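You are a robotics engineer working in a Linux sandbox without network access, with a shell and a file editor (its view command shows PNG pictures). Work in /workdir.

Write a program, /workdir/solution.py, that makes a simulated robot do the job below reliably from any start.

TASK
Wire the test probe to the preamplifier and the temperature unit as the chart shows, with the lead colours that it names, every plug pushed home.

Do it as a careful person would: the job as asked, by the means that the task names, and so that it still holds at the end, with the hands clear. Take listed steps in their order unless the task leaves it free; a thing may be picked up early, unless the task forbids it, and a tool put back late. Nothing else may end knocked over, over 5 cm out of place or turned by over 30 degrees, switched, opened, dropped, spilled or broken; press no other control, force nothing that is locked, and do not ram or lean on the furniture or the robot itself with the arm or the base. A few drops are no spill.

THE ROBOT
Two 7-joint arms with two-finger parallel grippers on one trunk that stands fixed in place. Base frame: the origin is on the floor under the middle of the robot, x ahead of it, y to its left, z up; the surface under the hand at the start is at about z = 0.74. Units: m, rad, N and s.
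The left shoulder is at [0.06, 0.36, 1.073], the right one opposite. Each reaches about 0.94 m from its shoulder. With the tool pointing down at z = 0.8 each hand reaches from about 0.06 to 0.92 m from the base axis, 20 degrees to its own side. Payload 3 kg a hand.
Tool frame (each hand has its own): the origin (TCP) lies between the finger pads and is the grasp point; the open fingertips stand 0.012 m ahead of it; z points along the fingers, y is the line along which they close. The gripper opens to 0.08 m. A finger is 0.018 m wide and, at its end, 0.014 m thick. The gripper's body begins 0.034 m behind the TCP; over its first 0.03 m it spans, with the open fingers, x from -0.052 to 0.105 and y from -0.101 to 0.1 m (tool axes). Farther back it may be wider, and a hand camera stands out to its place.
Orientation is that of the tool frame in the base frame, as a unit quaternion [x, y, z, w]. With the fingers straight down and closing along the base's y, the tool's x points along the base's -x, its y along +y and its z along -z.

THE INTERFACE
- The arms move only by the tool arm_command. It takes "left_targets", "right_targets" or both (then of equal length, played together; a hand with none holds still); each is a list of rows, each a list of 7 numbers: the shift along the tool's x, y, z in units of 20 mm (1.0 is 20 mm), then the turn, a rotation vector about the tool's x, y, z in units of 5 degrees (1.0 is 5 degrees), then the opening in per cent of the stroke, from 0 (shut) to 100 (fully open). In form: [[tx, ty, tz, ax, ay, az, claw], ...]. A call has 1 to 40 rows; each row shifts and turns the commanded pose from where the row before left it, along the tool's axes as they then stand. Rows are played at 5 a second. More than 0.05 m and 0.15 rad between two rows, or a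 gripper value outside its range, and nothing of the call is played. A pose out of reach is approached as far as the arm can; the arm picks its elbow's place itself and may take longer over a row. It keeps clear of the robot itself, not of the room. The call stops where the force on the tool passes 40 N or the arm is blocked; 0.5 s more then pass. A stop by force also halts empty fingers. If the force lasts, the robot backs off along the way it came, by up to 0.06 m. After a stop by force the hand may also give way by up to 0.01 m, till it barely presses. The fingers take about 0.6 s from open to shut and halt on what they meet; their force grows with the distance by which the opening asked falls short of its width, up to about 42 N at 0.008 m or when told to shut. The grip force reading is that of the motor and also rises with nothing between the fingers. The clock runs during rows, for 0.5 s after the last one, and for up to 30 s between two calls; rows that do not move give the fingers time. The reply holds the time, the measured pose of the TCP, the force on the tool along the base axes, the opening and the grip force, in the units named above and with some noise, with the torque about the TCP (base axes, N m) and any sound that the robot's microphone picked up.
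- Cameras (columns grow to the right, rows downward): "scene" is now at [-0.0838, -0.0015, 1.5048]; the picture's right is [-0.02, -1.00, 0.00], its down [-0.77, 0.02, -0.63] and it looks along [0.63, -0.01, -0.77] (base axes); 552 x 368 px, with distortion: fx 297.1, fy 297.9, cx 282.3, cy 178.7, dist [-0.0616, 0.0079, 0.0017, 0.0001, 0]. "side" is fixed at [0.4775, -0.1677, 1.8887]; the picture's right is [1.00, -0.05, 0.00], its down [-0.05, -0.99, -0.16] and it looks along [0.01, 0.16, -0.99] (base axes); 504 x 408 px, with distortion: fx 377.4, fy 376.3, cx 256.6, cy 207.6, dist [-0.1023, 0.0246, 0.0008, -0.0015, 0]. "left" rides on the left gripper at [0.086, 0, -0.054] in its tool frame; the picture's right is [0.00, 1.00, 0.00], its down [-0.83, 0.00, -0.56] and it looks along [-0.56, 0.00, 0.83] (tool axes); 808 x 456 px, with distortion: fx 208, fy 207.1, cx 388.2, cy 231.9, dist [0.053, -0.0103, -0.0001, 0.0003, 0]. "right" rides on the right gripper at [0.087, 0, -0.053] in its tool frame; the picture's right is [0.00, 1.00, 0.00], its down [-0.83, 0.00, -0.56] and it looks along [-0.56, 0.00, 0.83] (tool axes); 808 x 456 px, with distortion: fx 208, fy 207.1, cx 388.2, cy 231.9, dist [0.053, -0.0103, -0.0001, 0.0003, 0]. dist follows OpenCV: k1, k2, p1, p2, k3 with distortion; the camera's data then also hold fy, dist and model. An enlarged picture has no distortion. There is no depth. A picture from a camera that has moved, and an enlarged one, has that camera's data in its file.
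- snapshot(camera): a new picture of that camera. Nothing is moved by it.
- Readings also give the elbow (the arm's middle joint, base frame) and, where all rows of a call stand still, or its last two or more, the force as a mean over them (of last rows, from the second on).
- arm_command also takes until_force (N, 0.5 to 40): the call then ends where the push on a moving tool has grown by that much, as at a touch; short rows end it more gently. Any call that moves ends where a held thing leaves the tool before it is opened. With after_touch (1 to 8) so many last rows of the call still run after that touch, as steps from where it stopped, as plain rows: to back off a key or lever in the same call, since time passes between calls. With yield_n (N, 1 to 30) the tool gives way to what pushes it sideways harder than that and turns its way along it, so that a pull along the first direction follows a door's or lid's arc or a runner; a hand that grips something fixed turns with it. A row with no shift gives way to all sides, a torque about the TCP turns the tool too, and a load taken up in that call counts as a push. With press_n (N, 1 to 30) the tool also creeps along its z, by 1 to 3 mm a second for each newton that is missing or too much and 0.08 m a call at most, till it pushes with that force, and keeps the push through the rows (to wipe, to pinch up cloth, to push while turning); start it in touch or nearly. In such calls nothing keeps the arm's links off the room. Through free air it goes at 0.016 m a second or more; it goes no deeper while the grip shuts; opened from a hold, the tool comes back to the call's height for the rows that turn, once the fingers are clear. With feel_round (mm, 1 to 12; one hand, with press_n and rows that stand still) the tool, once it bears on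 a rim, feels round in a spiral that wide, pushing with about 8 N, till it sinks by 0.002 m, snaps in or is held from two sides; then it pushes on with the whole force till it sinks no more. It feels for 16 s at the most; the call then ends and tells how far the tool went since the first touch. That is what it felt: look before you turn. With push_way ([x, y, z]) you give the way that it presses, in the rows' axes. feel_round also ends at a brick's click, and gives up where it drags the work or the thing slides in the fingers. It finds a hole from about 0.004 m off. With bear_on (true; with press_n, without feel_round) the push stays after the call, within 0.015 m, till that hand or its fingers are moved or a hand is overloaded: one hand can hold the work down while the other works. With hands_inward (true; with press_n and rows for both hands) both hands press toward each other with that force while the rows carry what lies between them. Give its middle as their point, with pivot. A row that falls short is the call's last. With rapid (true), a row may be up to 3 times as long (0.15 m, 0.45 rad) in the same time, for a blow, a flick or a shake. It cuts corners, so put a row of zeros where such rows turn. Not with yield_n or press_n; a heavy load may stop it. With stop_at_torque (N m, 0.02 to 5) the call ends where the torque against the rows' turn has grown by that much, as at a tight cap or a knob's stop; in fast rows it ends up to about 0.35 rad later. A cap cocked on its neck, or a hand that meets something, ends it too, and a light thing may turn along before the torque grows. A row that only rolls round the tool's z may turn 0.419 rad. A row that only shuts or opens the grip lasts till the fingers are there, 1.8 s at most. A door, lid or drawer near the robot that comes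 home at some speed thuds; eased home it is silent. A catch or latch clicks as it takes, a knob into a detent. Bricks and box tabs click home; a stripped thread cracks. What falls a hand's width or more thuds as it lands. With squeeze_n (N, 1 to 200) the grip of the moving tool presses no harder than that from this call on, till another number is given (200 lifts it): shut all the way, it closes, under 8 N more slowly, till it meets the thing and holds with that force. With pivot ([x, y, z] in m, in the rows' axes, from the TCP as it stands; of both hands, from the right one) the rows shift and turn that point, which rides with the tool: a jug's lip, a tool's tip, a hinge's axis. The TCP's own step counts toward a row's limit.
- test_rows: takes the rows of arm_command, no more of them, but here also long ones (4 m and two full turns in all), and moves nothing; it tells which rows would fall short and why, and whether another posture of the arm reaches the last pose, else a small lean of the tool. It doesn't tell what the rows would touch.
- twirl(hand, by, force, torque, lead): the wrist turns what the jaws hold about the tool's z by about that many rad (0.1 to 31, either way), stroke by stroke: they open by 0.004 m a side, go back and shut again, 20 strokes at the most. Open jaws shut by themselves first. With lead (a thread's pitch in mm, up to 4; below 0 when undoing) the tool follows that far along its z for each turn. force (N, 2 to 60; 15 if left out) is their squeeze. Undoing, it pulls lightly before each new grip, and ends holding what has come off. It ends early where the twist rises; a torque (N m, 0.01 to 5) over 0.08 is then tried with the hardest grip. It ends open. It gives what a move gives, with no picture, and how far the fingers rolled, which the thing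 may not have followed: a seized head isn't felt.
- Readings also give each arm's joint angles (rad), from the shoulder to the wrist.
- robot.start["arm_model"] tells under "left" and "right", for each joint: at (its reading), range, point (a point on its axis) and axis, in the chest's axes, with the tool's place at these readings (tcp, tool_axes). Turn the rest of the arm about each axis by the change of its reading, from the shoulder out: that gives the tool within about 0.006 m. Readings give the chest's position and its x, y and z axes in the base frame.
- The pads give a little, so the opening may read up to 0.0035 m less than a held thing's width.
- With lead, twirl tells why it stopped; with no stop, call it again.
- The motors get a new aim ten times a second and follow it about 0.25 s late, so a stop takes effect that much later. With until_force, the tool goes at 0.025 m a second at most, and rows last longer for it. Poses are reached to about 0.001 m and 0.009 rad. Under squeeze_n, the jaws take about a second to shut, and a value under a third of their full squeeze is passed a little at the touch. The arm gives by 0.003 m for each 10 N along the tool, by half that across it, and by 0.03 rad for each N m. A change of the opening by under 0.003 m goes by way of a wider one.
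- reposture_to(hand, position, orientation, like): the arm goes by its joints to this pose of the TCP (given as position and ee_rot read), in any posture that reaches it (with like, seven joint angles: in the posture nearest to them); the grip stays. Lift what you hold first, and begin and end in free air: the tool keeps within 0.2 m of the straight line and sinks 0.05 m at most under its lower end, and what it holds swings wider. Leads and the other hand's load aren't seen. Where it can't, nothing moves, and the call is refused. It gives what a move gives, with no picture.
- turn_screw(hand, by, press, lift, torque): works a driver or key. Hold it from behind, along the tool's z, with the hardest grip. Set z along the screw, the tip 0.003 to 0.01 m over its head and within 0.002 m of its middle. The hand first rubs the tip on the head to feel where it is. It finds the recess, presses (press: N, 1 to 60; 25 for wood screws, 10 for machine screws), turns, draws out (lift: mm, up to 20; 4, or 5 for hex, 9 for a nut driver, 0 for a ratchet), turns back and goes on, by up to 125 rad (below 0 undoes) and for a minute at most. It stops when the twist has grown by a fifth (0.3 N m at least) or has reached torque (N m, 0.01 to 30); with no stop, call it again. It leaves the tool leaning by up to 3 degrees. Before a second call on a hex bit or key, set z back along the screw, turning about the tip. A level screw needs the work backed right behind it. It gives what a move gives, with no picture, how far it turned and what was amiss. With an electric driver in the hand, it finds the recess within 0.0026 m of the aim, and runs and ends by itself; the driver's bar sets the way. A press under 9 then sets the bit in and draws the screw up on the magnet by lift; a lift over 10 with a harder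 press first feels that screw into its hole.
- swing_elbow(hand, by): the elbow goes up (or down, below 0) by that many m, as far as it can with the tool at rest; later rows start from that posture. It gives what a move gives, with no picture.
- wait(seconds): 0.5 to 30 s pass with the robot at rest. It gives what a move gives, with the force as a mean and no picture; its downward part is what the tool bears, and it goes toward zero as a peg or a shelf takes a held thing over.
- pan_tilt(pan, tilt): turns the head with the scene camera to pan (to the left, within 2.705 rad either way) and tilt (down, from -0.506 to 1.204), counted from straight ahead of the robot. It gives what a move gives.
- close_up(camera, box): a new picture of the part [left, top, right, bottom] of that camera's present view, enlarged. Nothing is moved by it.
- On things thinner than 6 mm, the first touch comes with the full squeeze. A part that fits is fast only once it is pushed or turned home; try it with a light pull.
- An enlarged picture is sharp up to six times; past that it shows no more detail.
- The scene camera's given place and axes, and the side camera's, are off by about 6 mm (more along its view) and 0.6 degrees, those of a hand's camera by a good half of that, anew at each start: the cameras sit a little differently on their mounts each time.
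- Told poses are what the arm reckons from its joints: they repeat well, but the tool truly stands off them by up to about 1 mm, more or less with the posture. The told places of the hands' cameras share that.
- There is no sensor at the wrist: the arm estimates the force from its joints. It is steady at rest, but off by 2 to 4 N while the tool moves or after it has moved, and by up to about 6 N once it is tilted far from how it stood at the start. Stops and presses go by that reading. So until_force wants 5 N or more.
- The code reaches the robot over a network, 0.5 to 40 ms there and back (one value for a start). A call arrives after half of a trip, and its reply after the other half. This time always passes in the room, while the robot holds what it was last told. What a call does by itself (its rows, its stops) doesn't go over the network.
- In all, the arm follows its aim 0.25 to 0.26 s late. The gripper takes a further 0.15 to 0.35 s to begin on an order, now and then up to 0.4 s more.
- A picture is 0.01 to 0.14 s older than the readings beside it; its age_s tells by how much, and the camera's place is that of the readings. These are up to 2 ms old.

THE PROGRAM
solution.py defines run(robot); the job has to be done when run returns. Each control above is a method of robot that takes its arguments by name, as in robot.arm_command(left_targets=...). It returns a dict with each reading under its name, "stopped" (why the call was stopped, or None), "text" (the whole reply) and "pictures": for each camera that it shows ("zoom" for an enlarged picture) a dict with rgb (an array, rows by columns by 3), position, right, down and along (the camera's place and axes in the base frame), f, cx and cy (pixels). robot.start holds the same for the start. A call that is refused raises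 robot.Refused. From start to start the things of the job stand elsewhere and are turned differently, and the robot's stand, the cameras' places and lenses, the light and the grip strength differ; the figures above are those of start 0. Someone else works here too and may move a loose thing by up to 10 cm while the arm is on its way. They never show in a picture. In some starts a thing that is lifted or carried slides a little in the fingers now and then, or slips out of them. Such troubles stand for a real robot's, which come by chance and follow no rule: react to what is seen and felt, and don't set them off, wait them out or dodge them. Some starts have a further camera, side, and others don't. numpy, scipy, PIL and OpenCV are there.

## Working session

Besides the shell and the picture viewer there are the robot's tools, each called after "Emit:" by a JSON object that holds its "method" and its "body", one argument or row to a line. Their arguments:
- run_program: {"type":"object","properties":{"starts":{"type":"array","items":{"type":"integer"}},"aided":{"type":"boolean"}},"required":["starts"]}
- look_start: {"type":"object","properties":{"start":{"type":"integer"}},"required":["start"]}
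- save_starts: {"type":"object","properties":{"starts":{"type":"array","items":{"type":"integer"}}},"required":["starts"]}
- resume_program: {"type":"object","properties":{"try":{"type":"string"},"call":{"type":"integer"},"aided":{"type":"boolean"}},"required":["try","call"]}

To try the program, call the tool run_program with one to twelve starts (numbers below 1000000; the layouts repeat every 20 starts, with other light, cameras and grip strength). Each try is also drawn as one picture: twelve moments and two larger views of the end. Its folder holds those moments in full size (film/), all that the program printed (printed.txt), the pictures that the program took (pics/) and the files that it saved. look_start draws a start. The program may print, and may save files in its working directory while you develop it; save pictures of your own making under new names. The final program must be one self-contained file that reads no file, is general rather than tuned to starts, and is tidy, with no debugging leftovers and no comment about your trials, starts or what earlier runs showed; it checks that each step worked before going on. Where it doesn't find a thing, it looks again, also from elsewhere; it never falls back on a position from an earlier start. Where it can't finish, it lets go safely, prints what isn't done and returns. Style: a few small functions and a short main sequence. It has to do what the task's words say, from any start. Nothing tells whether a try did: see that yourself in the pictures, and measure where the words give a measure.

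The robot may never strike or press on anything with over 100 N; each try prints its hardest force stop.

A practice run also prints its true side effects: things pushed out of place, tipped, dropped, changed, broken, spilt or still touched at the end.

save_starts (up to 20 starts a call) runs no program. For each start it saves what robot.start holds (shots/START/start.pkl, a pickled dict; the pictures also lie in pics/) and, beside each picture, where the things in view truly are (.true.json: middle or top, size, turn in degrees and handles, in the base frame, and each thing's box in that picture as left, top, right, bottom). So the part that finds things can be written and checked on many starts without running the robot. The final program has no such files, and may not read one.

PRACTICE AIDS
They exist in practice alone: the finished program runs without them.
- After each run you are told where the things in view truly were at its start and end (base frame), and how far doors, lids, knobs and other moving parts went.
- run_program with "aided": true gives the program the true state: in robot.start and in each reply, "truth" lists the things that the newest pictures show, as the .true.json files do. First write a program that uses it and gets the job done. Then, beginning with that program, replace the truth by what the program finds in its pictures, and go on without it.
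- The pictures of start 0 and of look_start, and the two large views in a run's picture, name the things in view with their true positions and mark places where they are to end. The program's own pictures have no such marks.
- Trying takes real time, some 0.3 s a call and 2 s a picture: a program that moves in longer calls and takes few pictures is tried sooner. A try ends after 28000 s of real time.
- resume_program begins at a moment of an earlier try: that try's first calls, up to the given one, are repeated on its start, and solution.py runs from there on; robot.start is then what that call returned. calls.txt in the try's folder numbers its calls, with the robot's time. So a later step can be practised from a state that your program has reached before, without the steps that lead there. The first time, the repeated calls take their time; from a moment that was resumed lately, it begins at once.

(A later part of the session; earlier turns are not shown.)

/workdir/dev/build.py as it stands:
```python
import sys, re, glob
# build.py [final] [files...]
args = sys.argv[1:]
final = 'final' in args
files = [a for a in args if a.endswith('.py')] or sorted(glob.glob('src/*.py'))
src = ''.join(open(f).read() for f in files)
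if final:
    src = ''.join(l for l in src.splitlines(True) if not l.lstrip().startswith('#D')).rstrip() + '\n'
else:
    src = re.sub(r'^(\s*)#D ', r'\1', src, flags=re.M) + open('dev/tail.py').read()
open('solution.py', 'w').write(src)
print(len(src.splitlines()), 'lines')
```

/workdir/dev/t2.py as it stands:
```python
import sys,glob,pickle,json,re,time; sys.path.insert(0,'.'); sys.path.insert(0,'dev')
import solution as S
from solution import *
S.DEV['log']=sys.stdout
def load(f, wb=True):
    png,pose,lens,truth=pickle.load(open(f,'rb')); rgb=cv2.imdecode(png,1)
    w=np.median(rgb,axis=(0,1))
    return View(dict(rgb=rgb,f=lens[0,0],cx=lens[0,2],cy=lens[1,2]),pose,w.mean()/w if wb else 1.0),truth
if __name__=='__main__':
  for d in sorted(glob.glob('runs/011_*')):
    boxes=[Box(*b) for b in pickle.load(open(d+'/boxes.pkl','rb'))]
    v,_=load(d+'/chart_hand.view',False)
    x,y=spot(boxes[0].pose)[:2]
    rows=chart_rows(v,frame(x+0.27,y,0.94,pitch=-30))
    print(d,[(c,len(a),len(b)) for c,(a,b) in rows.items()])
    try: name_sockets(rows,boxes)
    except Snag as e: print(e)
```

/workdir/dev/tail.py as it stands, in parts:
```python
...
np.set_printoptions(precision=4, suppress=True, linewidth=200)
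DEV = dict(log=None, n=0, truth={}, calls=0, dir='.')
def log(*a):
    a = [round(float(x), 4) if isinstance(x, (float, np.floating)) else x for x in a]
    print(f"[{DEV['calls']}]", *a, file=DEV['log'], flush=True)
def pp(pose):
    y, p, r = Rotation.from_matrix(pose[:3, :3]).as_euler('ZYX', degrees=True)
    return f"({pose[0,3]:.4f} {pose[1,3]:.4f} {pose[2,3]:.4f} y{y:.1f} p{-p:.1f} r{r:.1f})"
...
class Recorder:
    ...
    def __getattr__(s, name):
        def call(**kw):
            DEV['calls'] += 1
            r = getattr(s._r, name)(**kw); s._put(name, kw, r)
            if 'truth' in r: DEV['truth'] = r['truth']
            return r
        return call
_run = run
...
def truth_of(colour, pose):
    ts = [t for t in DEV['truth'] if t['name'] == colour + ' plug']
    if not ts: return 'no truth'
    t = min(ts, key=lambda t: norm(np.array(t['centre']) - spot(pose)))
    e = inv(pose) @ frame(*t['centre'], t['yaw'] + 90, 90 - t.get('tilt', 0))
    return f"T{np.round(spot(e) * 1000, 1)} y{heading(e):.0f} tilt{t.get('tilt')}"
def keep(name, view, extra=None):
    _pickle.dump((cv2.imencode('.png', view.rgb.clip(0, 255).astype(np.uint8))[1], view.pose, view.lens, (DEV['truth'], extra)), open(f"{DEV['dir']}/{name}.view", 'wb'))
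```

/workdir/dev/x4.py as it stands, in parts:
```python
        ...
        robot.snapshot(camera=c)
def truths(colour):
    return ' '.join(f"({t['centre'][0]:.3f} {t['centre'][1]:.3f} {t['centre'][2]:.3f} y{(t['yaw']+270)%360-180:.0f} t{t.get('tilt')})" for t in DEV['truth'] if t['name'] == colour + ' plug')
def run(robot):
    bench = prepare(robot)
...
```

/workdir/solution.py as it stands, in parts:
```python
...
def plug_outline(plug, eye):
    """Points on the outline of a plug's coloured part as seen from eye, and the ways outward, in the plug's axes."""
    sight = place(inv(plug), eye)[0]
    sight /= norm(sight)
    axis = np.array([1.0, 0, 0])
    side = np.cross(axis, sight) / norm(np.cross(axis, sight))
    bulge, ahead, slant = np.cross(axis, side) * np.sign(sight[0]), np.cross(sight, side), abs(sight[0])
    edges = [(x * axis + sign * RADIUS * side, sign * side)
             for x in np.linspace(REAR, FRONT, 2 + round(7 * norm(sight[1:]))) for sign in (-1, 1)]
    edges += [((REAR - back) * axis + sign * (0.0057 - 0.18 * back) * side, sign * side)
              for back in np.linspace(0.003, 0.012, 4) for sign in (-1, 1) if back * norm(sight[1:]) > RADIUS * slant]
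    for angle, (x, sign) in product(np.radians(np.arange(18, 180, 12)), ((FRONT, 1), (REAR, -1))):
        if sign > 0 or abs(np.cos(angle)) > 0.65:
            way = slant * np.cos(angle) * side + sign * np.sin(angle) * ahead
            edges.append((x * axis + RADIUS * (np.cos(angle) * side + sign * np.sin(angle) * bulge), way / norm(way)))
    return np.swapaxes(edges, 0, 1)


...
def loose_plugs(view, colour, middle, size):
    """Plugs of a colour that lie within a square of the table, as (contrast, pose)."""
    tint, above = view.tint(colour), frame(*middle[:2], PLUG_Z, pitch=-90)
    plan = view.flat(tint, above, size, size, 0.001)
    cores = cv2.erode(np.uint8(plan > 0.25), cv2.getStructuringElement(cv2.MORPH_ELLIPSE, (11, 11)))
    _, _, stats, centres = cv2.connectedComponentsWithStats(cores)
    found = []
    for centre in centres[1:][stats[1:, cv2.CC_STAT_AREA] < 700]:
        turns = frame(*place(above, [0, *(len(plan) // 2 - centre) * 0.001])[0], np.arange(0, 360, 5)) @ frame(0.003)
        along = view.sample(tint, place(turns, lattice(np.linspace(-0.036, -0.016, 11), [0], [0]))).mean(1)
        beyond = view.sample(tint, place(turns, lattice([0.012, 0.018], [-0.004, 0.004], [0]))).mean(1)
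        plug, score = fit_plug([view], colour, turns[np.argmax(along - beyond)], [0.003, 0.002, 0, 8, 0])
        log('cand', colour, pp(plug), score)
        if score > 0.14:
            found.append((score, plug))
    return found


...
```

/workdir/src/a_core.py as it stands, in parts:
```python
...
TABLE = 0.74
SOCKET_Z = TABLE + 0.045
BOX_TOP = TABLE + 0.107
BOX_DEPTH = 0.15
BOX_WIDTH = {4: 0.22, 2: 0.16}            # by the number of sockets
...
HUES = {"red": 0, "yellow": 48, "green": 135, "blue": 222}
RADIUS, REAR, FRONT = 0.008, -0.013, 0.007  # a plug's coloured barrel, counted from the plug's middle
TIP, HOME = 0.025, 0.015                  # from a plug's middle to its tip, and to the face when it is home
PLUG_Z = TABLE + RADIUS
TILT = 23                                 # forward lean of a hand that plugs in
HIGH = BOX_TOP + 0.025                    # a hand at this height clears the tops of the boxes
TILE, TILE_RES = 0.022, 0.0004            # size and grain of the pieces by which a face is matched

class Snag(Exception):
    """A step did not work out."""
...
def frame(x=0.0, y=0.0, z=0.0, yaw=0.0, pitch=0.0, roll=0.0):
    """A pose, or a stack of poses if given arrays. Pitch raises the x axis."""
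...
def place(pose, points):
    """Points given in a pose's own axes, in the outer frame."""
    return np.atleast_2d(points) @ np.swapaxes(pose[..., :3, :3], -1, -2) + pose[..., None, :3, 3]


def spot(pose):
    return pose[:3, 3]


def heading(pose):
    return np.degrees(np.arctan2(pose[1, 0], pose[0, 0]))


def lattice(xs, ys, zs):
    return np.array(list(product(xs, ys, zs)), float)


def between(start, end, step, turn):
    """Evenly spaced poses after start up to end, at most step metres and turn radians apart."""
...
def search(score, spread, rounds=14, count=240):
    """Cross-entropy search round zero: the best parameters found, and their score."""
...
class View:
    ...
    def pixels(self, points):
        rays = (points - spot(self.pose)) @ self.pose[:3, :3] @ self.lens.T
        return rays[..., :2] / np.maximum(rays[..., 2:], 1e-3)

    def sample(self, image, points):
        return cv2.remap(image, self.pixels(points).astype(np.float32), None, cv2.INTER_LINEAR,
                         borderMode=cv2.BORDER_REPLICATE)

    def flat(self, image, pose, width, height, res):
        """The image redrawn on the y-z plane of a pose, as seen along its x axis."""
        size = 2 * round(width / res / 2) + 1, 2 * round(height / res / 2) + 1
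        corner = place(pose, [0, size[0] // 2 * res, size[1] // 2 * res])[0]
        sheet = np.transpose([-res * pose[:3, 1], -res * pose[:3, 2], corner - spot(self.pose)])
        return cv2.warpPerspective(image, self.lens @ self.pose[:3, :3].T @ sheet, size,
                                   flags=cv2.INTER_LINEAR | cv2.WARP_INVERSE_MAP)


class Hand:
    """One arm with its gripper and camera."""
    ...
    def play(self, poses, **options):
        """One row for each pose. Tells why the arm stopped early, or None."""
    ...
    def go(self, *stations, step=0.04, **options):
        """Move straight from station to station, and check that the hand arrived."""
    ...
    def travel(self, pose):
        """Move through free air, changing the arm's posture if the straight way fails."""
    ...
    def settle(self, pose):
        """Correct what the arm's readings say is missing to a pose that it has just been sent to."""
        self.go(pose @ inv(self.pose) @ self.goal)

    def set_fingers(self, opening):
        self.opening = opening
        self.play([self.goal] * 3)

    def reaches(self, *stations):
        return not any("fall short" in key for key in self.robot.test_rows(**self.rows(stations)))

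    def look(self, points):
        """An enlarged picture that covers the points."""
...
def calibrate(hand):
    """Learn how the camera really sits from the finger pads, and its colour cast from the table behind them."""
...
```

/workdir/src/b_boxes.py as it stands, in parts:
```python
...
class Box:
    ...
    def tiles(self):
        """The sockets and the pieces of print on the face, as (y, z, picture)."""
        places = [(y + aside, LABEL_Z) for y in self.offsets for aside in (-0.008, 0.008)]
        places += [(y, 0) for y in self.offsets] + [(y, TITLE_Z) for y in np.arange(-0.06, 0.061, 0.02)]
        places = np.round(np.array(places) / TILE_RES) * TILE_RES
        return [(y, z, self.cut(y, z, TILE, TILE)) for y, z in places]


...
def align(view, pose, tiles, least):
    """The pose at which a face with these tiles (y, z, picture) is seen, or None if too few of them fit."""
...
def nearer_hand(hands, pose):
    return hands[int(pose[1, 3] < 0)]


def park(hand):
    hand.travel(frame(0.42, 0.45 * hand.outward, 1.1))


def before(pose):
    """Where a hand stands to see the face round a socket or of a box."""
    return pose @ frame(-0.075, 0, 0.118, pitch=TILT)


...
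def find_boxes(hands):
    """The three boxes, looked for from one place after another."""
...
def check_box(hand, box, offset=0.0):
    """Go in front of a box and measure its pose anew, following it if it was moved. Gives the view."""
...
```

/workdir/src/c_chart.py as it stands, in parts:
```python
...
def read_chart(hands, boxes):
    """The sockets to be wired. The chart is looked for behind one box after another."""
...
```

```bash
cd /workdir && cp -r src dev/src_v1 && cat > src/d_plugs.py <<'E'

# ---------------------------------------------------------------- seeing plugs and cables

def plug_outline(plug, eye):
    """Points on the outline of a plug's coloured part as seen from eye, and the ways outward, in the plug's axes."""
    sight = place(inv(plug), eye)[0]
    sight /= norm(sight)
    axis = np.array([1.0, 0, 0])
    side = np.cross(axis, sight) / norm(np.cross(axis, sight))
    bulge, ahead, slant = np.cross(axis, side) * np.sign(sight[0]), np.cross(sight, side), abs(sight[0])
    edges = [(x * axis + sign * RADIUS * side, sign * side)
             for x in np.linspace(REAR, FRONT, 2 + round(7 * norm(sight[1:]))) for sign in (-1, 1)]
    edges += [((REAR - back) * axis + sign * (0.0057 - 0.18 * back) * side, sign * side)
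              for back in np.linspace(0.003, 0.012, 4) for sign in (-1, 1) if back * norm(sight[1:]) > RADIUS * slant]
    for angle, (x, sign) in product(np.radians(np.arange(18, 180, 12)), ((FRONT, 1), (REAR, -1))):
        if sign > 0 or abs(np.cos(angle)) > 0.65:
            way = slant * np.cos(angle) * side + sign * np.sin(angle) * ahead
            edges.append((x * axis + RADIUS * (np.cos(angle) * side + sign * np.sin(angle) * bulge), way / norm(way)))
    return np.swapaxes(edges, 0, 1)


def fit_plug(views, colour, plug, spread, pivot=0.0):
    """The pose near plug whose outline best fits the views, and its contrast.

    Spread is the doubt in x, y, z, yaw and pitch; the turns are about a point that far ahead of the middle.
    """
    tints = [cv2.GaussianBlur(view.tint(colour), (0, 0), 1) for view in views]
    for gaps, scale in (((0.001, 0.002, 0.004), 1), ((0.0004, 0.0008, 0.0016), 0.4)):
        outlines = [plug_outline(plug, spot(view.pose)) for view in views]

        def moved(trials):
            return plug @ frame(pivot) @ frame(*trials.T) @ frame(-pivot)

        def contrast(trials):
            poses = moved(trials)
            return np.mean([(view.sample(tint, place(poses, points - gap * ways))
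                             - view.sample(tint, place(poses, points + gap * ways))).mean(1)
                            for view, tint, (points, ways) in zip(views, tints, outlines) for gap in gaps], axis=0)

        best, score = search(contrast, scale * np.array(spread), rounds=10)
        plug = moved(best)
    return plug, score


def from_above(view, colour, middle, size):
    """A colour's tint on a level square, a millimetre to the pixel, and all turns of a pose at one of its pixels."""
    above = frame(*middle, pitch=-90)
    plan = view.flat(view.tint(colour), above, size, size, 0.001)
    return plan, lambda pixel: frame(*place(above, [0, *(len(plan) // 2 - pixel) * 0.001])[0], np.arange(0, 360, 5))


def loose_plugs(view, colour, middle, size):
    """Plugs of a colour that lie within a square of the table, as (contrast, pose)."""
    plan, turns_at = from_above(view, colour, [*middle[:2], PLUG_Z], size)
    cores = cv2.erode(np.uint8(plan > 0.25), cv2.getStructuringElement(cv2.MORPH_ELLIPSE, (11, 11)))
    _, _, stats, centres = cv2.connectedComponentsWithStats(cores)
    found = []
    for centre in centres[1:][stats[1:, cv2.CC_STAT_AREA] < 700]:
        turns = turns_at(centre) @ frame(0.003)
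        along = view.share(colour, turns, np.linspace(-0.036, -0.016, 11), [0])
        beyond = view.share(colour, turns, [0.012, 0.018], [-0.004, 0.004])
        plug, score = fit_plug([view], colour, turns[np.argmax(along - beyond)], [0.003, 0.002, 0, 8, 0])
        #D log('cand', colour, pp(plug), score)
        if score > 0.14:
            found.append((score, plug))
    return found


def cable_pieces(view, colour, middle, size):
    """Poses along the straight pieces of a colour's cable within a square of the table."""
    plan, turns_at = from_above(view, colour, [*middle[:2], CABLE_Z], size)
    plan, length, found = cv2.GaussianBlur(plan, (0, 0), 1.5), np.linspace(-0.014, 0.014, 15), []
    while plan.max() > 0.2:
        pixel = cv2.minMaxLoc(plan)[3]
        cv2.circle(plan, pixel, 12, 0, cv2.FILLED)
        turns = turns_at(np.array(pixel))
        contrast = view.share(colour, turns, length, [0]) - 2 * view.share(colour, turns, length, [-0.006, 0.006])
        if contrast.max() > 0.25:
            found.append(turns[np.argmax(contrast)])
    return found

E
cat > src/e_plan.py <<'E'

# ---------------------------------------------------------------- planning

HAND_HULL = np.vstack([
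    lattice([-0.022, 0, 0.022], np.linspace(-0.102, 0.102, 25), [0.034]),               # body
    lattice([-0.032, 0, 0.032], np.linspace(-0.102, 0.102, 25), [0.07, 0.11]),
    lattice([0.03, 0.041, 0.052], [-0.016, 0, 0.016], [0.0465, 0.082]),                 # plug of the gripper's cable
    lattice([-0.11, -0.096, -0.078, -0.05], [-0.012, 0.012], [0.052, 0.08]),            # camera
    lattice([-0.045, 0, 0.045], [-0.045, 0, 0.045], [0.12, 0.16, 0.2]),                 # wrist
    lattice([-0.009, 0.009], [-0.027, 0, 0.027], [-0.011, 0, 0.007]),                   # fingers
    lattice([-0.01, 0.01], [-0.039, 0.039], [0.023, 0.034])])
GRIP = frame(-0.010, 0, 0.0068, pitch=TILT)   # the hand's pose in the axes of the plug that it holds


@dataclass
class Bench:
    hands: list
    boxes: list
    sockets: list
    views: list = field(default_factory=list)       # the latest pictures of the table
    setbacks: list = field(default_factory=list)    # places at which a grasp came to nothing
    moves: list = field(default_factory=list)       # the colour of each move made

    @property
    def front(self):
        return min(box.pose[0, 3] for box in self.boxes)

    def view_of(self, pose):
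        return min(self.views, key=lambda view: norm(spot(view.pose) - spot(pose)))

    def clearance(self, points):
        """The least distance from the points to the boxes, a column on each, and the plugs that are in."""
        solids = [(socket.pose @ frame(-0.02), (0.02, RADIUS, RADIUS)) for socket in self.sockets if socket.wired]
        for box in self.boxes:
            middle = box.pose @ frame(BOX_DEPTH / 2)
            solids += [(middle, (BOX_DEPTH / 2, BOX_WIDTH[box.count] / 2, BOX_TOP - SOCKET_Z)), (middle, (0.042, 0.04, 0.24))]
        gaps = [np.abs(place(inv(pose), points.reshape(-1, 3))) - half for pose, half in solids]
        return min((norm(np.maximum(gap, 0), axis=1) + np.minimum(gap.max(1), 0)).min() for gap in gaps)

    def room(self, *poses):
        return self.clearance(place(np.array(poses), HAND_HULL))

    def open_sockets(self, colour):
        return [socket for socket in self.sockets if socket.colour == colour and not socket.wired]


@dataclass
class Grasp:
    """A way to take a plug by its barrel. The closing fingers turn it by skew."""
    colour: str
    part: np.ndarray                      # the pose of what is taken
    skew: float = 0.0
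    thickness, hold = 0.0146, GRIP        # what the opening reads once it is held, and how it is held

    @property
    def pose(self):
        aim = self.part @ frame(0.00008 * abs(self.skew))
        return aim @ frame(*spot(GRIP), self.skew, TILT)

    @property
    def opening(self):
        return self.thickness + 0.0085 + 0.0004 * abs(self.skew)

    def clutter(self, view):
        """The share of the fingers' ground on which the view shows a lead that is not to be taken."""
        half = self.opening / 2 + 0.014
        ground = frame(*spot(self.pose)[:2], TABLE + 0.004, heading(self.pose))
        points = place(ground, lattice(np.linspace(-0.008, 0.014, 12), np.linspace(-half, half, 27), [0]))[None]
        own = np.abs(place(inv(self.part), points[0])[:, 1]) < self.thickness / 2 + 0.006
        return np.mean(np.any([(view.sample(view.tint(colour), points)[0] > 0.25) & ~(own & (colour == self.colour))
                               for colour in HUES], axis=0))


class CableGrasp(Grasp):
    """A way to take a lead by its cable with upright fingers, when no plug of it can be taken."""
    thickness, hold = 0.004, frame(-0.065, 0, TABLE + 0.0125 - PLUG_Z)

    @property
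    def pose(self):
        return raised(self.part, TABLE + 0.0125)


def raised(pose, height=HIGH):
    return frame(z=height - pose[2, 3]) @ pose


def backed(pose, socket, distance):
    return frame(*(-distance * socket.pose[:3, 0])) @ pose


def strain(hand, pose):
    """How awkward a pose is for an arm, by how far it stretches or folds it."""
    reach = norm(place(pose, [0, 0, 0.21])[0, :2] - [0.06, 0.36 * hand.outward])
    return reach / 2 + 20 * max(reach - 0.68, 0) + 100 * max((0.35 if pose[2, 0] > 0.1 else 0.27) - reach, 0)


def stance(bench, socket, held):
    """The hand's pose with the held plug home, rolled about the pin as far as the neighbours ask."""
    def posed(roll):
        return socket.pose @ frame(-HOME, roll=roll) @ inv(held)

    def merit(roll):
        home = posed(roll)
        ready = backed(home, socket, 0.022)
        way = [raised(ready), *between(raised(ready), ready, 0.015, 1), backed(home, socket, 0.011), home]
        return min(bench.room(*way), 0.008) - 0.00002 * abs(roll)

    return posed(max(range(-40, 41, 5), key=merit))


def survey(bench):
    """Look at the table from above with both hands. Gives the loose plugs and the pieces of cable."""
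    middle = np.mean([box.pose[1, 3] for box in bench.boxes])
    bench.views, plugs, pieces = [], [], []
    for hand in bench.hands:
        x, y = bench.front - 0.14, middle + 0.21 * hand.outward
        hand.opening = 0.08
        hand.travel(frame(x, y, 1.0, pitch=-8))
        view = hand.look(lattice([x - 0.19, x + 0.2], [y - 0.3, y + 0.3], [TABLE]))
        bench.views.append(view)
        for colour in filter(bench.open_sockets, HUES):
            pieces += [(colour, pose) for pose in cable_pieces(view, colour, [x, y], 0.44)]
            for _, pose in loose_plugs(view, colour, [x, y], 0.64):
                if bench.clearance(np.linspace(spot(pose), spot(view.pose), 70)) > 0.003:
                    plugs.append((abs(pose[1, 3] - y), colour, pose))
    distinct = []
    for _, colour, pose in sorted(plugs, key=lambda plug: plug[0]):
        if all(other != colour or norm(spot(seen) - spot(pose)) > 0.02 for other, seen in distinct):
            distinct.append((colour, pose))
    #D log('SURVEY', ' '.join(c[0] + pp(p)[:-11] + ')' for c, p in distinct), len(pieces))
    return distinct, pieces


def trouble(bench, grasp):
    """How much is to be feared of a grasp. Leads are finished one by one, in the order of their sockets."""
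    if bench.room(grasp.pose) < 0.005:
        return np.inf
    sockets = bench.open_sockets(grasp.colour)
    turn = (2 * min(socket.pose[1, 3] for socket in sockets) if len(sockets) == 2 else -4) + bench.moves.count(grasp.colour) / 2
    failures = sum(norm(point - spot(grasp.part)) < 0.02 for point in bench.setbacks)
    twist = abs(grasp.skew) / 100 + max(abs(heading(grasp.pose)) - 40, 0) / 80
    return turn + failures + twist + 25 * grasp.clutter(bench.view_of(grasp.part))


def wirings(bench, plugs):
    """Ways to take a plug to a socket, as (cost, hand, grasp, socket)."""
    for (colour, pose), skew in product(plugs, (0, -15, 15, -30, 30)):
        grasp = Grasp(colour, pose, skew)
        risk = trouble(bench, grasp)
        for hand, socket in product(bench.hands, bench.open_sockets(colour)):
            yield risk + strain(hand, grasp.pose) + strain(hand, socket.pose @ frame(-HOME) @ GRIP), hand, grasp, socket


def shifts(bench, plugs, pieces):
    """Ways to take a cable, best just behind a loose plug, and lay it down better, as (cost, hand, grasp, None)."""
    for (colour, pose), flip in product(pieces, (0, 180)):
        grasp = CableGrasp(colour, pose @ frame(yaw=flip))
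        misses = [norm(spot(plug @ grasp.hold) - spot(grasp.pose)) + 0.03 * (1 - plug[:3, 0] @ grasp.pose[:3, 0])
                  for other, plug in plugs if other == colour]
        anchors = [norm(spot(socket.pose) - spot(pose)) for socket in bench.sockets if socket.colour == colour and socket.wired]
        risk = trouble(bench, grasp) + 2 + 15 * min([*misses, 0.15]) + 10 * max(0.2 - min(anchors, default=1), 0) * (not misses)
        for hand in bench.hands:
            yield risk + 2 * strain(hand, grasp.pose), hand, grasp, None


def free_place(bench, hand, colour, aim, anchor=None):
    """A clear place on the table for a plug that is to go to the point aim, with the lead's other end at anchor."""
    ends = [box.pose[1, 3] + side * BOX_WIDTH[box.count] / 2 for box in bench.boxes for side in (-1, 1)]
    ground = lattice(np.linspace(-0.05, 0.04, 31), np.linspace(-0.054, 0.054, 37), [-0.005])
    weights = np.exp(-((ground[:, 0] + 0.005) / 0.035) ** 2 - (ground[:, 1] / 0.04) ** 2)

    def cost(pose):
        view = bench.view_of(pose)
        crowd = sum(view.sample(view.tint(other), place(pose, ground)[None])[0] > 0.25 for other in HUES if other != colour)
        total = 25 * crowd @ weights / weights.sum() + 30 * max(0.09 - bench.clearance(spot(pose)), 0)
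        total += 2 * norm(spot(pose) - aim) + strain(hand, frame(0.03) @ pose @ GRIP)
        total += min(strain(other, pose @ GRIP) for other in bench.hands)
        if anchor is not None:
            aside = pose[1, 3] - anchor[1]
            total += 40 * max(0.08 - abs(aside), norm(spot(pose) - anchor) - 0.3, 0)
            total += 6 * abs(aim[1] - anchor[1]) * (aside * (aim[1] - anchor[1]) < 0)
        return total

    places = lattice(bench.front - np.arange(0.07, 0.171, 0.02), np.arange(min(ends), max(ends), 0.015), [PLUG_Z])
    best = min(frame(*places.T), key=cost)
    #D log('PLACE', colour, pp(best), cost(best))
    return best


def draw_out_way(grasp, landing):
    """The hand's stations for lifting a whole lead clear and laying its hanging plug down at landing."""
    above = landing @ frame(0.09) @ frame(pitch=np.degrees(np.arcsin(grasp.hold[2, 0])))
    start = frame(*spot(grasp.pose)[:2], HANGING) @ inv(frame(*spot(above))) @ above
    return [start, raised(above, HANGING), raised(above, HANGING - 0.06), raised(frame(-0.05) @ above, HANGING - 0.12)]


def choose(bench, plugs, pieces):
    """The cheapest move that an arm can reach, as (hand, grasp, socket, place to lay down, way to draw out)."""
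    options = sorted([*wirings(bench, plugs), *shifts(bench, plugs, pieces)], key=lambda option: option[0])
    for cost, hand, grasp, socket in options[:60]:
        park(*(other for other in bench.hands if other is not hand))
        if cost == np.inf or not hand.reaches(raised(grasp.pose), grasp.pose):
            continue
        first, *others = sorted(bench.open_sockets(grasp.colour), key=lambda one: (one is not socket, -hand.outward * one.pose[1, 3]))
        wired = [spot(one.pose) for one in bench.sockets if one.colour == grasp.colour and one.wired]
        rest = None if socket else free_place(bench, hand, grasp.colour, spot(first.pose), *wired)
        end = [before(socket.pose), stance(bench, socket, inv(GRIP))] if socket else [raised(rest @ grasp.hold), rest @ grasp.hold]
        way = [station for other in others for station in
               draw_out_way(grasp, free_place(bench, hand, grasp.colour, spot(other.pose), spot(end[-1])))]
        if hand.reaches(raised(grasp.pose), grasp.pose, raised(grasp.pose), *way, *end):
            #D log('CHOOSE', cost, hand.side, type(grasp).__name__, grasp.colour, pp(grasp.part), 'skew', grasp.skew, 'clutter', grasp.clutter(bench.view_of(grasp.part)), socket and pp(socket.pose))
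            return hand, grasp, socket, rest, way
    raise Snag("no lead can be taken")

E
cat > src/f_do.py <<'E'

# ---------------------------------------------------------------- handling

def around(pose, reach):
    return place(pose, lattice([-reach, reach], [-reach, reach], [0]))


def measure_plug(hand, grasp):
    """Look at a plug from two heights. Gives its pose."""
    upper = hand.look(around(grasp.part, 0.045))
    near = [one for one in loose_plugs(upper, grasp.colour, spot(grasp.part), 0.1)
            if norm(spot(one[1]) - spot(grasp.part)) < 0.015 and one[1][:3, 0] @ grasp.part[:3, 0] > 0.9]
    if not near:
        raise Snag("the plug is no longer there")
    grasp.part = max(near, key=lambda one: one[0])[1]
    hand.go(raised(grasp.pose, TABLE + 0.06), until_force=15)
    views = [upper, hand.look(around(grasp.part, 0.03))]
    plug, score = fit_plug(views, grasp.colour, grasp.part, [0.003, 0.001, 0.003, 2, 3])
    #D log('MEASURE', pp(plug), score, 'clutter', grasp.clutter(upper), truth_of(grasp.colour, plug))
    if plug[2, 3] < PLUG_Z + 0.0018 and plug[2, 0] > -0.12:
        plug, score = fit_plug(views, grasp.colour, grasp.part, [0.002, 0.001, 0, 2, 0])
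        #D log('FLAT', pp(plug), score, truth_of(grasp.colour, plug))
    if score < 0.2:
        raise Snag("the plug is no longer there")
    return plug


def measure_cable(hand, grasp):
    """Look along a piece of cable. Gives its pose."""
    near = cable_pieces(hand.look(around(grasp.part, 0.045)), grasp.colour, spot(grasp.part), 0.03)
    if not near:
        raise Snag("the cable is no longer there")
    piece = min(near, key=lambda pose: norm(spot(pose) - spot(grasp.part)))
    #D log('CABLE', pp(piece))
    return piece @ frame(yaw=180 * (piece[:3, 0] @ grasp.part[:3, 0] < 0))


def holding(hand, thickness=Grasp.thickness):
    return hand.opening == 0 and abs(hand.width - thickness) < 0.0014


def pick(bench, hand, grasp):
    """Take a plug or a cable from the table and lift it."""
    bench.setbacks.append(spot(grasp.part))
    hand.opening = 0.05
    hand.travel(raised(grasp.pose))
    grasp.part = (measure_cable if isinstance(grasp, CableGrasp) else measure_plug)(hand, grasp)
    if bench.room(grasp.pose) < 0.002:
        raise Snag("there is no room for the hand")
    hand.opening = grasp.opening
    hand.go(frame(z=0.02) @ grasp.pose, step=0.01, until_force=15)
    hand.settle(frame(z=0.02) @ grasp.pose)
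    hand.play(between(hand.goal, frame(z=-0.02) @ hand.goal, 0.004, 1), until_force=10)
    if hand.pose[2, 3] > grasp.pose[2, 3] + 0.0035:
        raise Snag("something is in the way of the fingers")
    hand.set_fingers(0)
    if not holding(hand, grasp.thickness):
        raise Snag("the fingers did not close on the one thing")
    hand.go(raised(hand.goal), step=0.025, until_force=TUG)


def draw_out(hand, way):
    """Lift the held lead out from among the others until it hangs, and lay its free plug down."""
    hand.go(way[0], until_force=TUG)
    #D log('TOP', truths(DEV['colour']))
    hand.go(way[1], step=0.015)
    hand.go(*way[2:], step=0.006)
    #D log('LAID', truths(DEV['colour']))


def release(hand):
    """Open the fingers a little and draw them off along their own line, then up."""
    hand.set_fingers(max(hand.width + 0.0115, hand.opening))
    clear = hand.goal @ frame(z=0.025)
    hand.go(clear, raised(clear, max(HIGH, clear[2, 3])), step=0.02)


def lay_down(hand, pose):
    """Bring what the hand holds down to a pose, backing up a little so that the lead lies straight."""
    hand.play(between(hand.goal, raised(frame(0.03) @ pose), 0.02, 0.1), until_force=TUG)
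    low = frame(-0.03) @ raised(hand.goal, pose[2, 3] + 0.015)
    hand.play(between(hand.goal, low, 0.02, 1), until_force=TUG)
    hand.play(between(hand.goal, raised(low, pose[2, 3] + 0.001), 0.004, 1), until_force=8)
    release(hand)


def sight_in(hand, socket, held):
    """With the pin before the socket, measure the box and how the plug really lies in the fingers."""
    view = hand.look(place(socket.pose, lattice([0], [-0.085, 0.085], [-0.03, 0.04])))
    plug, score = fit_plug([view], socket.colour, hand.pose @ held, [0, 0, 0.002, 0, 3])
    pose = align(view, socket.box.pose, socket.box.tiles(), 3)
    #D log('SIGHT', pp(inv(hand.pose @ held) @ plug), score, 'box', pose is not None and pp(inv(socket.box.pose) @ pose), 'true in hand', truth_of(socket.colour, hand.pose @ held))
    #D keep(f"sight{DEV['calls']}_{socket.colour}", view, hand.pose @ held)
    return held


def push_home(hand, socket, home):
    """Push the plug in by small steps, giving way sideways, until it snaps. Tells whether it did."""
    axis = socket.pose[:3, 0]
    hand.go(backed(home, socket, 0.017), step=0.005)
    hand.settle(backed(home, socket, 0.017))
    hand.play([backed(hand.goal, socket, -0.002)] * 3)
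    rest, snapped, felt = hand.force, False, False
    for _ in range(40):
        load = hand.force - rest
        push, short = -load @ axis, (spot(home) - spot(hand.pose)) @ axis
        snapped |= "snap" in hand.heard
        #D log('push', round(short * 1000, 1), round(push, 1), np.round(socket.pose[:3, :3].T @ load, 1)[1:], hand.heard)
        if push > 8 and short > 0.0085 and not felt:
            felt = True
            hand.play([hand.goal] * 2, press_n=9, feel_round=5, push_way=(axis @ hand.goal[:3, :3] * hand.FLIP).tolist())
            #D log('FELT', hand.news[-1], DEV['text'][-400:])
            hand.goal = hand.pose
            continue
        if push > (10 if snapped or short > 0.0095 else 20) or short < -0.008 or not holding(hand):
            break
        aside = load + push * axis
        step = axis * (0.002 if push < 6 else 0.001) + 0.0001 * aside * (norm(aside) > 2)
        if hand.play([frame(*step) @ hand.goal] * 3):
            break
    hand.go(backed(hand.goal, socket, max(push, 0) * 0.0003))
    return snapped


def seated(view, socket):
    """Whether a view of the face shows the right plug home in the socket."""
    home = socket.pose @ frame(-HOME)
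    plug, score = fit_plug([view], socket.colour, home, [0.004, 0.0005, 0, 1, 2], pivot=HOME + 0.004)
    #D log('SEATED', socket.colour, pp(inv(home) @ plug), score, truth_of(socket.colour, home))
    #D keep(f"seat{DEV['calls']}_{socket.colour}{socket.offset:.3f}", view, home)
    return score > 0.12 and (inv(home) @ plug)[0, 3] > -0.0045


def plug_in(bench, hand, socket):
    held = inv(GRIP)
    hand.go(before(socket.pose), until_force=TUG)
    check_box(hand, socket.box, socket.offset)
    for _ in range(2):
        home = stance(bench, socket, held)
        ready = backed(home, socket, 0.022)
        #D log('STANCE', pp(home), bench.room(home, ready))
        hand.go(*([raised(ready)] if hand.goal[2, 3] > BOX_TOP else []), ready, step=0.02)
        held = sight_in(hand, socket, held)
        if push_home(hand, socket, stance(bench, socket, held)):
            socket.wired = True
            release(hand)
            seated(check_box(hand, socket.box, socket.offset), socket)
            return
        hand.go(ready, step=0.005)
    hand.go(raised(ready), step=0.02)
    raise Snag("the plug did not go in")


def let_go(bench, hand, grasp):
    """After a snag: put down what the hand holds, and get it clear."""
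    if holding(hand, grasp.thickness) and hand.goal[2, 3] > TABLE + 0.03:
        wired = [spot(socket.pose) for socket in bench.sockets if socket.colour == grasp.colour and socket.wired]
        hand.play(between(hand.goal, raised(hand.goal, max(hand.goal[2, 3], HIGH)), 0.02, 1), until_force=TUG)
        lay_down(hand, free_place(bench, hand, grasp.colour, spot(hand.pose), *wired) @ grasp.hold)
    else:
        release(hand)


def next_move(bench):
    """Wire one more plug, or lay a lead down so that a plug can be taken."""
    hand, grasp, socket, rest, way = choose(bench, *survey(bench))
    bench.moves.append(grasp.colour)
    #D DEV['colour'] = grasp.colour
    try:
        pick(bench, hand, grasp)
        if way:
            draw_out(hand, way)
        if socket:
            plug_in(bench, hand, socket)
        else:
            lay_down(hand, rest @ grasp.hold)
        bench.setbacks.pop()
    except Snag as snag:
        #D log('SNAG', snag)
        let_go(bench, hand, grasp)


def inspect(bench):
    """Look at every box once more, and mark the sockets whose plug is not home."""
    park(*bench.hands)
    for box in bench.boxes:
        hand = nearer_hand(bench.hands, box.pose)
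        hand.opening = 0.08
        view = check_box(hand, box)
        for socket in bench.sockets:
            if socket.box is box:
                socket.wired = seated(view, socket)
        park(hand)


def prepare(robot):
    hands = [Hand(robot, "left"), Hand(robot, "right")]
    for hand in hands:
        hand.travel(frame(0.38, hand.pose[1, 3], 1.12))
    for hand in hands:
        calibrate(hand)
        park(hand)
    boxes = find_boxes(hands)
    return Bench(hands, boxes, read_chart(hands, boxes))


def run(robot):
    bench = prepare(robot)
    for _ in range(20):
        try:
            next_move(bench)
        except Snag as snag:
            #D log('SNAG2', snag)
            break
        if all(socket.wired for socket in bench.sockets):
            inspect(bench)
            if all(socket.wired for socket in bench.sockets):
                break
    print("wired", sum(socket.wired for socket in bench.sockets), "moves", _ + 1)
E
python3 - <<'E'
s=open('src/a_core.py').read()
s=s.replace("PLUG_Z = TABLE + RADIUS\n","PLUG_Z, CABLE_Z = TABLE + RADIUS, TABLE + 0.0022\n")
s=s.replace("TILE, TILE_RES","HANGING = TABLE + 0.53                    # a lead held at this height hangs clear of the table\nTUG = 9                                   # the most that a lead is pulled with, in newtons\nTILE, TILE_RES",1)
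s=s.replace('''    def flat(self''','''    def share(self, colour, poses, xs, ys):
        """The mean tint of a colour on a grid in the x-y plane of each of the poses."""
        return self.sample(self.tint(colour), place(poses, lattice(xs, ys, [0]))).mean(1)

    def flat(self''')
open('src/a_core.py','w').write(s)
s=open('src/b_boxes.py').read()
s=s.replace('''def park(hand):
    hand.travel(frame(0.42, 0.45 * hand.outward, 1.1))
''','''def park(*hands):
    for hand in hands:
        pose = frame(0.42, 0.45 * hand.outward, 1.1)
        if not np.allclose(hand.goal, pose):
            hand.travel(pose)
''')
open('src/b_boxes.py','w').write(s)
s=open('dev/tail.py').read()
s=s.replace("            if 'truth' in r: DEV['truth'] = r['truth']\n","            if 'truth' in r: DEV['truth'] = r['truth']\n            DEV['text'] = r.get('text', '')\n")
s+='''def truths(colour):
    return ' '.join(f"({t['centre'][0]:.3f} {t['centre'][1]:.3f} {t['centre'][2]:.3f} y{(t['yaw']+270)%360-180:.0f} t{t.get('tilt')})" for t in DEV['truth'] if t['name'] == colour + ' plug')
'''
s=s.replace("dir='.')","dir='.', text='')")
open('dev/tail.py','w').write(s)
E
python3 dev/build.py && cat > dev/t8.py <<'E'
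import sys; sys.path.insert(0,'dev')
from t2 import *
import time
S.DEV['log']=open('/dev/null','w')
ims=[]
for d in sorted(glob.glob('runs/011_*'))[:6]:
    boxes=[Box(*b) for b in pickle.load(open(d+'/boxes.pkl','rb'))]
    v=load(f'{d}/over_left.view')[0]
    im=v.rgb.clip(0,255).astype(np.uint8).copy()
    t=time.time()
    for c in HUES:
        for p in cable_pieces(v,c,[v.pose[0,3]+0.09,v.pose[1,3]],0.44):
            a,b=v.pixels(place(p,[[-0.005,0,0],[0.005,0,0]])).astype(int)
            cv2.line(im,tuple(a.tolist()),tuple(b.tolist()),(255,0,255),1)
    print(time.time()-t)
    ims.append(im)
cv2.imwrite('v/m.jpg',np.vstack([np.hstack([cv2.resize(i,(808,456)) for i in ims[k:k+2]]) for k in range(0,4,2)])[...,::-1])
E
python3 dev/t8.py
```

```text
1107 lines
0.14229559898376465
0.10296320915222168
0.1148533821105957
0.09885072708129883
0.11629939079284668
0.1034245491027832
```

View /workdir/v/m.jpg

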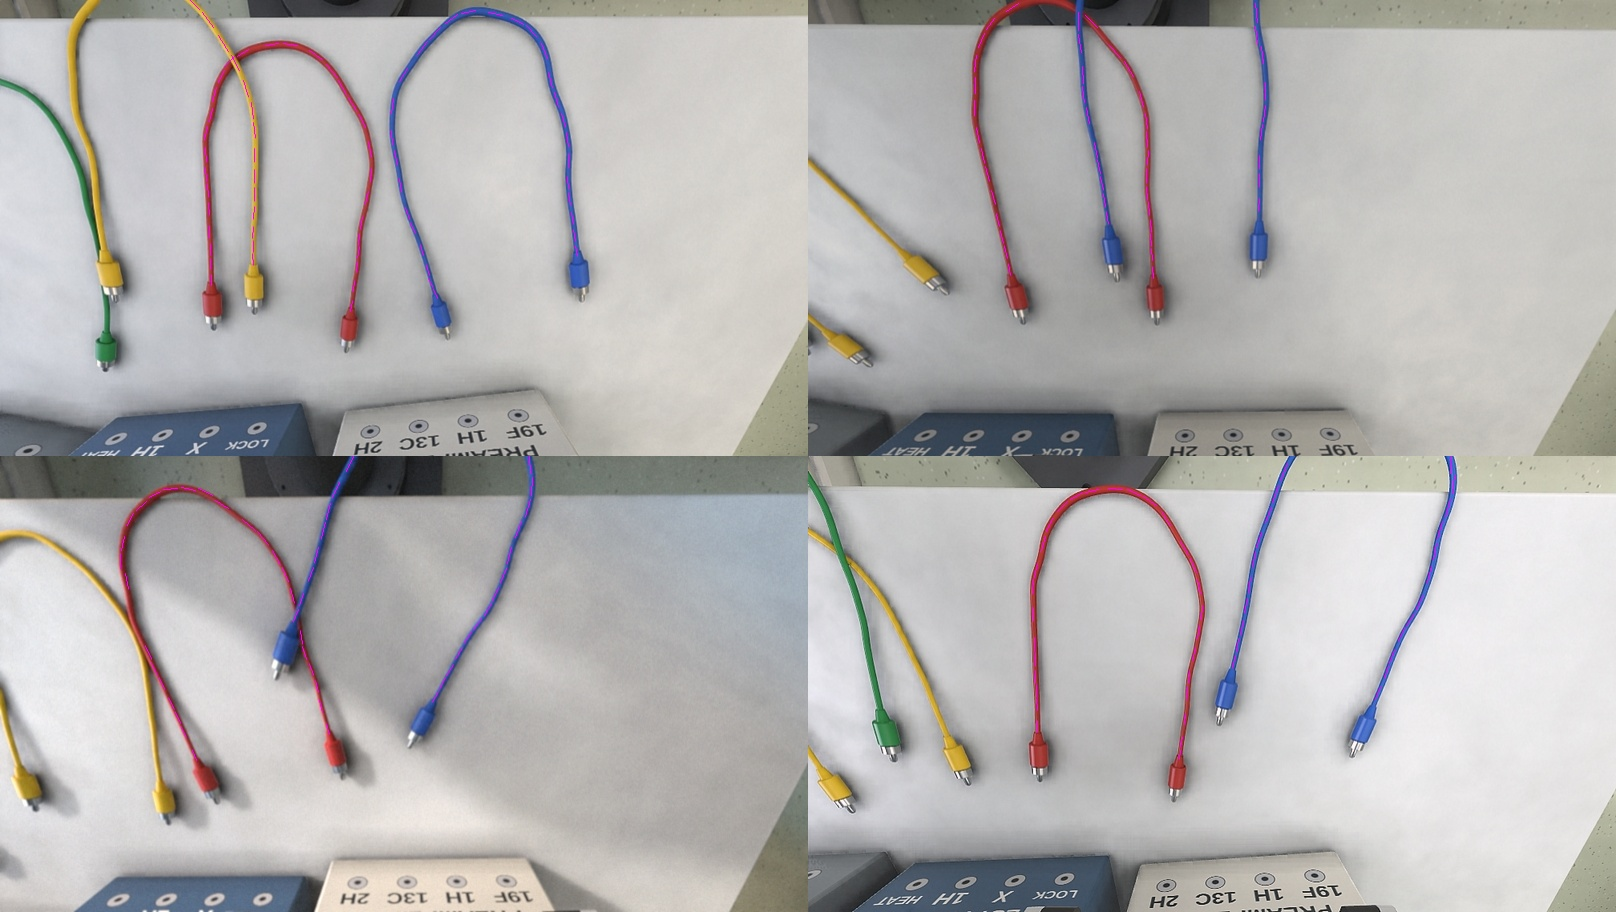

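Emit:
{"method": "run_program", "body": {
  "starts": [0,1,2,3],
  "aided": true
}}

```text
start 0: the program ran to its end; ended at 681 s after 474 calls; force stops 1, the hardest at 40 N; side effects: coax green is still touched; picture: runs/015_start0/film.png
truly, at the start (base frame, m): blue lead middle [0.381, 0.192, 0.743]; blue plug middle [0.485, 0.294, 0.748], turned -73.0 degrees; blue plug middle [0.525, 0.168, 0.748], turned -73.0 degrees; red lead middle [0.399, 0.036, 0.743]; red plug middle [0.539, 0.076, 0.748], turned -101.0 degrees; red plug middle [0.513, -0.054, 0.748], turned -102.0 degrees; yellow lead middle [0.362, -0.055, 0.744]; yellow plug middle [0.497, -0.01, 0.748], turned -100.0 degrees; yellow plug middle [0.484, -0.141, 0.748], turned -99.0 degrees; green lead middle [0.413, -0.199, 0.743]; green plug middle [0.562, -0.177, 0.748], turned -113.0 degrees; green plug middle [0.511, -0.298, 0.748], turned -113.0 degrees; preamplifier middle [0.699, 0.181, 0.793], turned -82.0 degrees; temperature unit middle [0.724, -0.322, 0.793], turned -105.0 degrees; test probe middle [0.707, -0.088, 0.88], turned -85.0 degrees; wiring chart middle [0.899, 0.19, 0.903], turned -90.0 degrees
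truly, at the end (base frame, m): blue lead middle [0.496, 0.027, 0.758]; blue plug middle [0.613, 0.144, 0.785], turned -82.0 degrees; blue plug middle [0.62, -0.071, 0.784], turned -85.0 degrees; red lead middle [0.521, -0.21, 0.764]; red plug middle [0.646, -0.265, 0.785], turned -97.0 degrees; red plug middle [0.629, -0.171, 0.785], turned -84.0 degrees; yellow lead middle [0.512, 0.027, 0.759]; yellow plug middle [0.606, 0.193, 0.785], turned -81.0 degrees; yellow plug middle [0.625, -0.12, 0.785], turned -85.0 degrees; green lead middle [0.504, 0.052, 0.821]; green plug middle [0.617, 0.094, 0.784], turned -83.0 degrees; green plug middle [0.615, -0.02, 0.786], turned -86.0 degrees; preamplifier middle [0.699, 0.181, 0.793], turned -82.0 degrees; test probe middle [0.707, -0.088, 0.88], turned -85.0 degrees; wiring chart middle [0.899, 0.19, 0.903], turned -90.0 degrees
wired 7 moves 10

start 1: the program ran to its end; ended at 1066 s after 791 calls; force stops 0; side effects: none; picture: runs/015_start1/film.png
truly, at the start (base frame, m): blue lead middle [0.326, 0.208, 0.744]; blue plug middle [0.454, 0.278, 0.748], turned -88.0 degrees; blue plug middle [0.458, 0.148, 0.748], turned -88.0 degrees; red lead middle [0.371, 0.117, 0.743]; red plug middle [0.501, 0.183, 0.748], turned -90.0 degrees; red plug middle [0.501, 0.05, 0.748], turned -90.0 degrees; yellow lead middle [0.412, -0.161, 0.744]; yellow plug middle [0.476, -0.029, 0.748], turned -54.0 degrees; yellow plug middle [0.554, -0.136, 0.748], turned -54.0 degrees; green lead middle [0.409, -0.252, 0.743]; green plug middle [0.537, -0.183, 0.748], turned -88.0 degrees; green plug middle [0.54, -0.315, 0.748], turned -89.0 degrees; temperature unit middle [0.692, -0.233, 0.793], turned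 -104.0 degrees; test probe middle [0.705, 0.015, 0.88], turned -90.0 degrees; preamplifier middle [0.707, 0.286, 0.793], turned -89.0 degrees; wiring chart middle [0.896, 0.305, 0.903], turned -90.0 degrees
truly, at the end (base frame, m): blue lead middle [0.527, 0.151, 0.759]; blue plug middle [0.626, 0.043, 0.785], turned -94.0 degrees; blue plug middle [0.616, 0.26, 0.785], turned -88.0 degrees; red lead middle [0.491, -0.106, 0.758]; red plug middle [0.622, -0.057, 0.785], turned -93.0 degrees; red plug middle [0.612, -0.178, 0.784], turned -103.0 degrees; yellow lead middle [0.514, 0.15, 0.767]; yellow plug middle [0.624, -0.006, 0.785], turned 85.0 degrees; yellow plug middle [0.615, 0.309, 0.785], turned 93.0 degrees; green lead middle [0.572, 0.167, 0.773]; green plug middle [0.629, 0.093, 0.785], turned -93.0 degrees; green plug middle [0.611, 0.066, 0.749], turned -130.0 degrees; preamplifier middle [0.706, 0.286, 0.793], turned -89.0 degrees
wired 7 moves 20

start 2: the program ran to its end; ended at 680 s after 527 calls; force stops 1, the hardest at 40 N; side effects: none; picture: runs/015_start2/film.png
truly, at the start (base frame, m): blue lead middle [0.311, 0.259, 0.743]; blue plug middle [0.447, 0.31, 0.748], turned -96.0 degrees; blue plug middle [0.433, 0.18, 0.748], turned -96.0 degrees; red lead middle [0.384, 0.001, 0.744]; red plug middle [0.526, 0.049, 0.748], turned -97.0 degrees; red plug middle [0.497, -0.087, 0.748], turned -99.0 degrees; yellow lead middle [0.378, -0.137, 0.743]; yellow plug middle [0.48, -0.031, 0.748], turned -72.0 degrees; yellow plug middle [0.522, -0.161, 0.748], turned -72.0 degrees; green lead middle [0.32, -0.238, 0.744]; green plug middle [0.463, -0.218, 0.748], turned -109.0 degrees; green plug middle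 [0.421, -0.343, 0.748], turned -109.0 degrees; preamplifier middle [0.643, 0.243, 0.793], turned -81.0 degrees; temperature unit middle [0.668, -0.256, 0.793], turned -98.0 degrees; test probe middle [0.664, -0.012, 0.88], turned -91.0 degrees; wiring chart middle [0.847, 0.207, 0.903], turned -91.0 degrees
truly, at the end (base frame, m): blue lead middle [0.47, 0.1, 0.763]; blue plug middle [0.579, 0.015, 0.785], turned -92.0 degrees; blue plug middle [0.558, 0.204, 0.785], turned -80.0 degrees; red lead middle [0.453, -0.145, 0.76]; red plug middle [0.577, -0.085, 0.785], turned -91.0 degrees; red plug middle [0.583, -0.21, 0.785], turned -97.0 degrees; yellow lead middle [0.451, 0.1, 0.764]; yellow plug middle [0.548, 0.252, 0.784], turned -79.0 degrees; yellow plug middle [0.577, -0.034, 0.785], turned -93.0 degrees; green lead middle [0.414, 0.143, 0.776]; green plug middle [0.421, 0.003, 0.748], turned 13.0 degrees; green plug middle [0.566, 0.154, 0.785], turned -81.0 degrees; preamplifier middle [0.643, 0.243, 0.793], turned -81.0 degrees; test probe middle [0.664, -0.012, 0.88], turned -91.0 degrees; wiring chart middle [0.847, 0.207, 0.903], turned -91.0 degrees; temperature unit middle [0.668, -0.256, 0.793], turned -98.0 degrees
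wired 7 moves 10

start 3: the program ran to its end; ended at 771 s after 508 calls; force stops 0; side effects: none; picture: runs/015_start3/film.png
truly, at the start (base frame, m): blue lead middle [0.341, 0.323, 0.743]; blue plug middle [0.436, 0.433, 0.748], turned -68.0 degrees; blue plug middle [0.486, 0.311, 0.748], turned -68.0 degrees; red lead middle [0.301, 0.009, 0.743]; red plug middle [0.406, 0.112, 0.748], turned -73.0 degrees; red plug middle [0.443, -0.014, 0.748], turned -75.0 degrees; yellow lead middle [0.401, -0.001, 0.744]; yellow plug middle [0.517, 0.086, 0.748], turned -81.0 degrees; yellow plug middle [0.54, -0.044, 0.748], turned -80.0 degrees; green lead middle [0.324, -0.237, 0.743]; green plug middle [0.412, -0.121, 0.748], turned -64.0 degrees; green plug middle [0.47, -0.24, 0.748], turned -64.0 degrees; temperature unit middle [0.658, -0.146, 0.793], turned -89.0 degrees; preamplifier middle [0.651, 0.335, 0.793], turned -88.0 degrees; test probe middle [0.658, 0.083, 0.88], turned -89.0 degrees
truly, at the end (base frame, m): blue lead middle [0.444, 0.203, 0.761]; blue plug middle [0.561, 0.308, 0.784], turned -89.0 degrees; blue plug middle [0.572, 0.107, 0.783], turned -86.0 degrees; red lead middle [0.445, -0.051, 0.759]; red plug middle [0.574, 0.007, 0.785], turned -90.0 degrees; red plug middle [0.568, -0.113, 0.785], turned -89.0 degrees; yellow lead middle [0.46, 0.204, 0.759]; yellow plug middle [0.56, 0.358, 0.785], turned -88.0 degrees; yellow plug middle [0.573, 0.057, 0.785], turned -90.0 degrees; green lead middle [0.442, 0.199, 0.759]; green plug middle [0.563, 0.258, 0.785], turned -88.0 degrees; green plug middle [0.572, 0.157, 0.785], turned -90.0 degrees; preamplifier middle [0.651, 0.335, 0.793], turned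 -88.0 degrees
wired 8 moves 10
```

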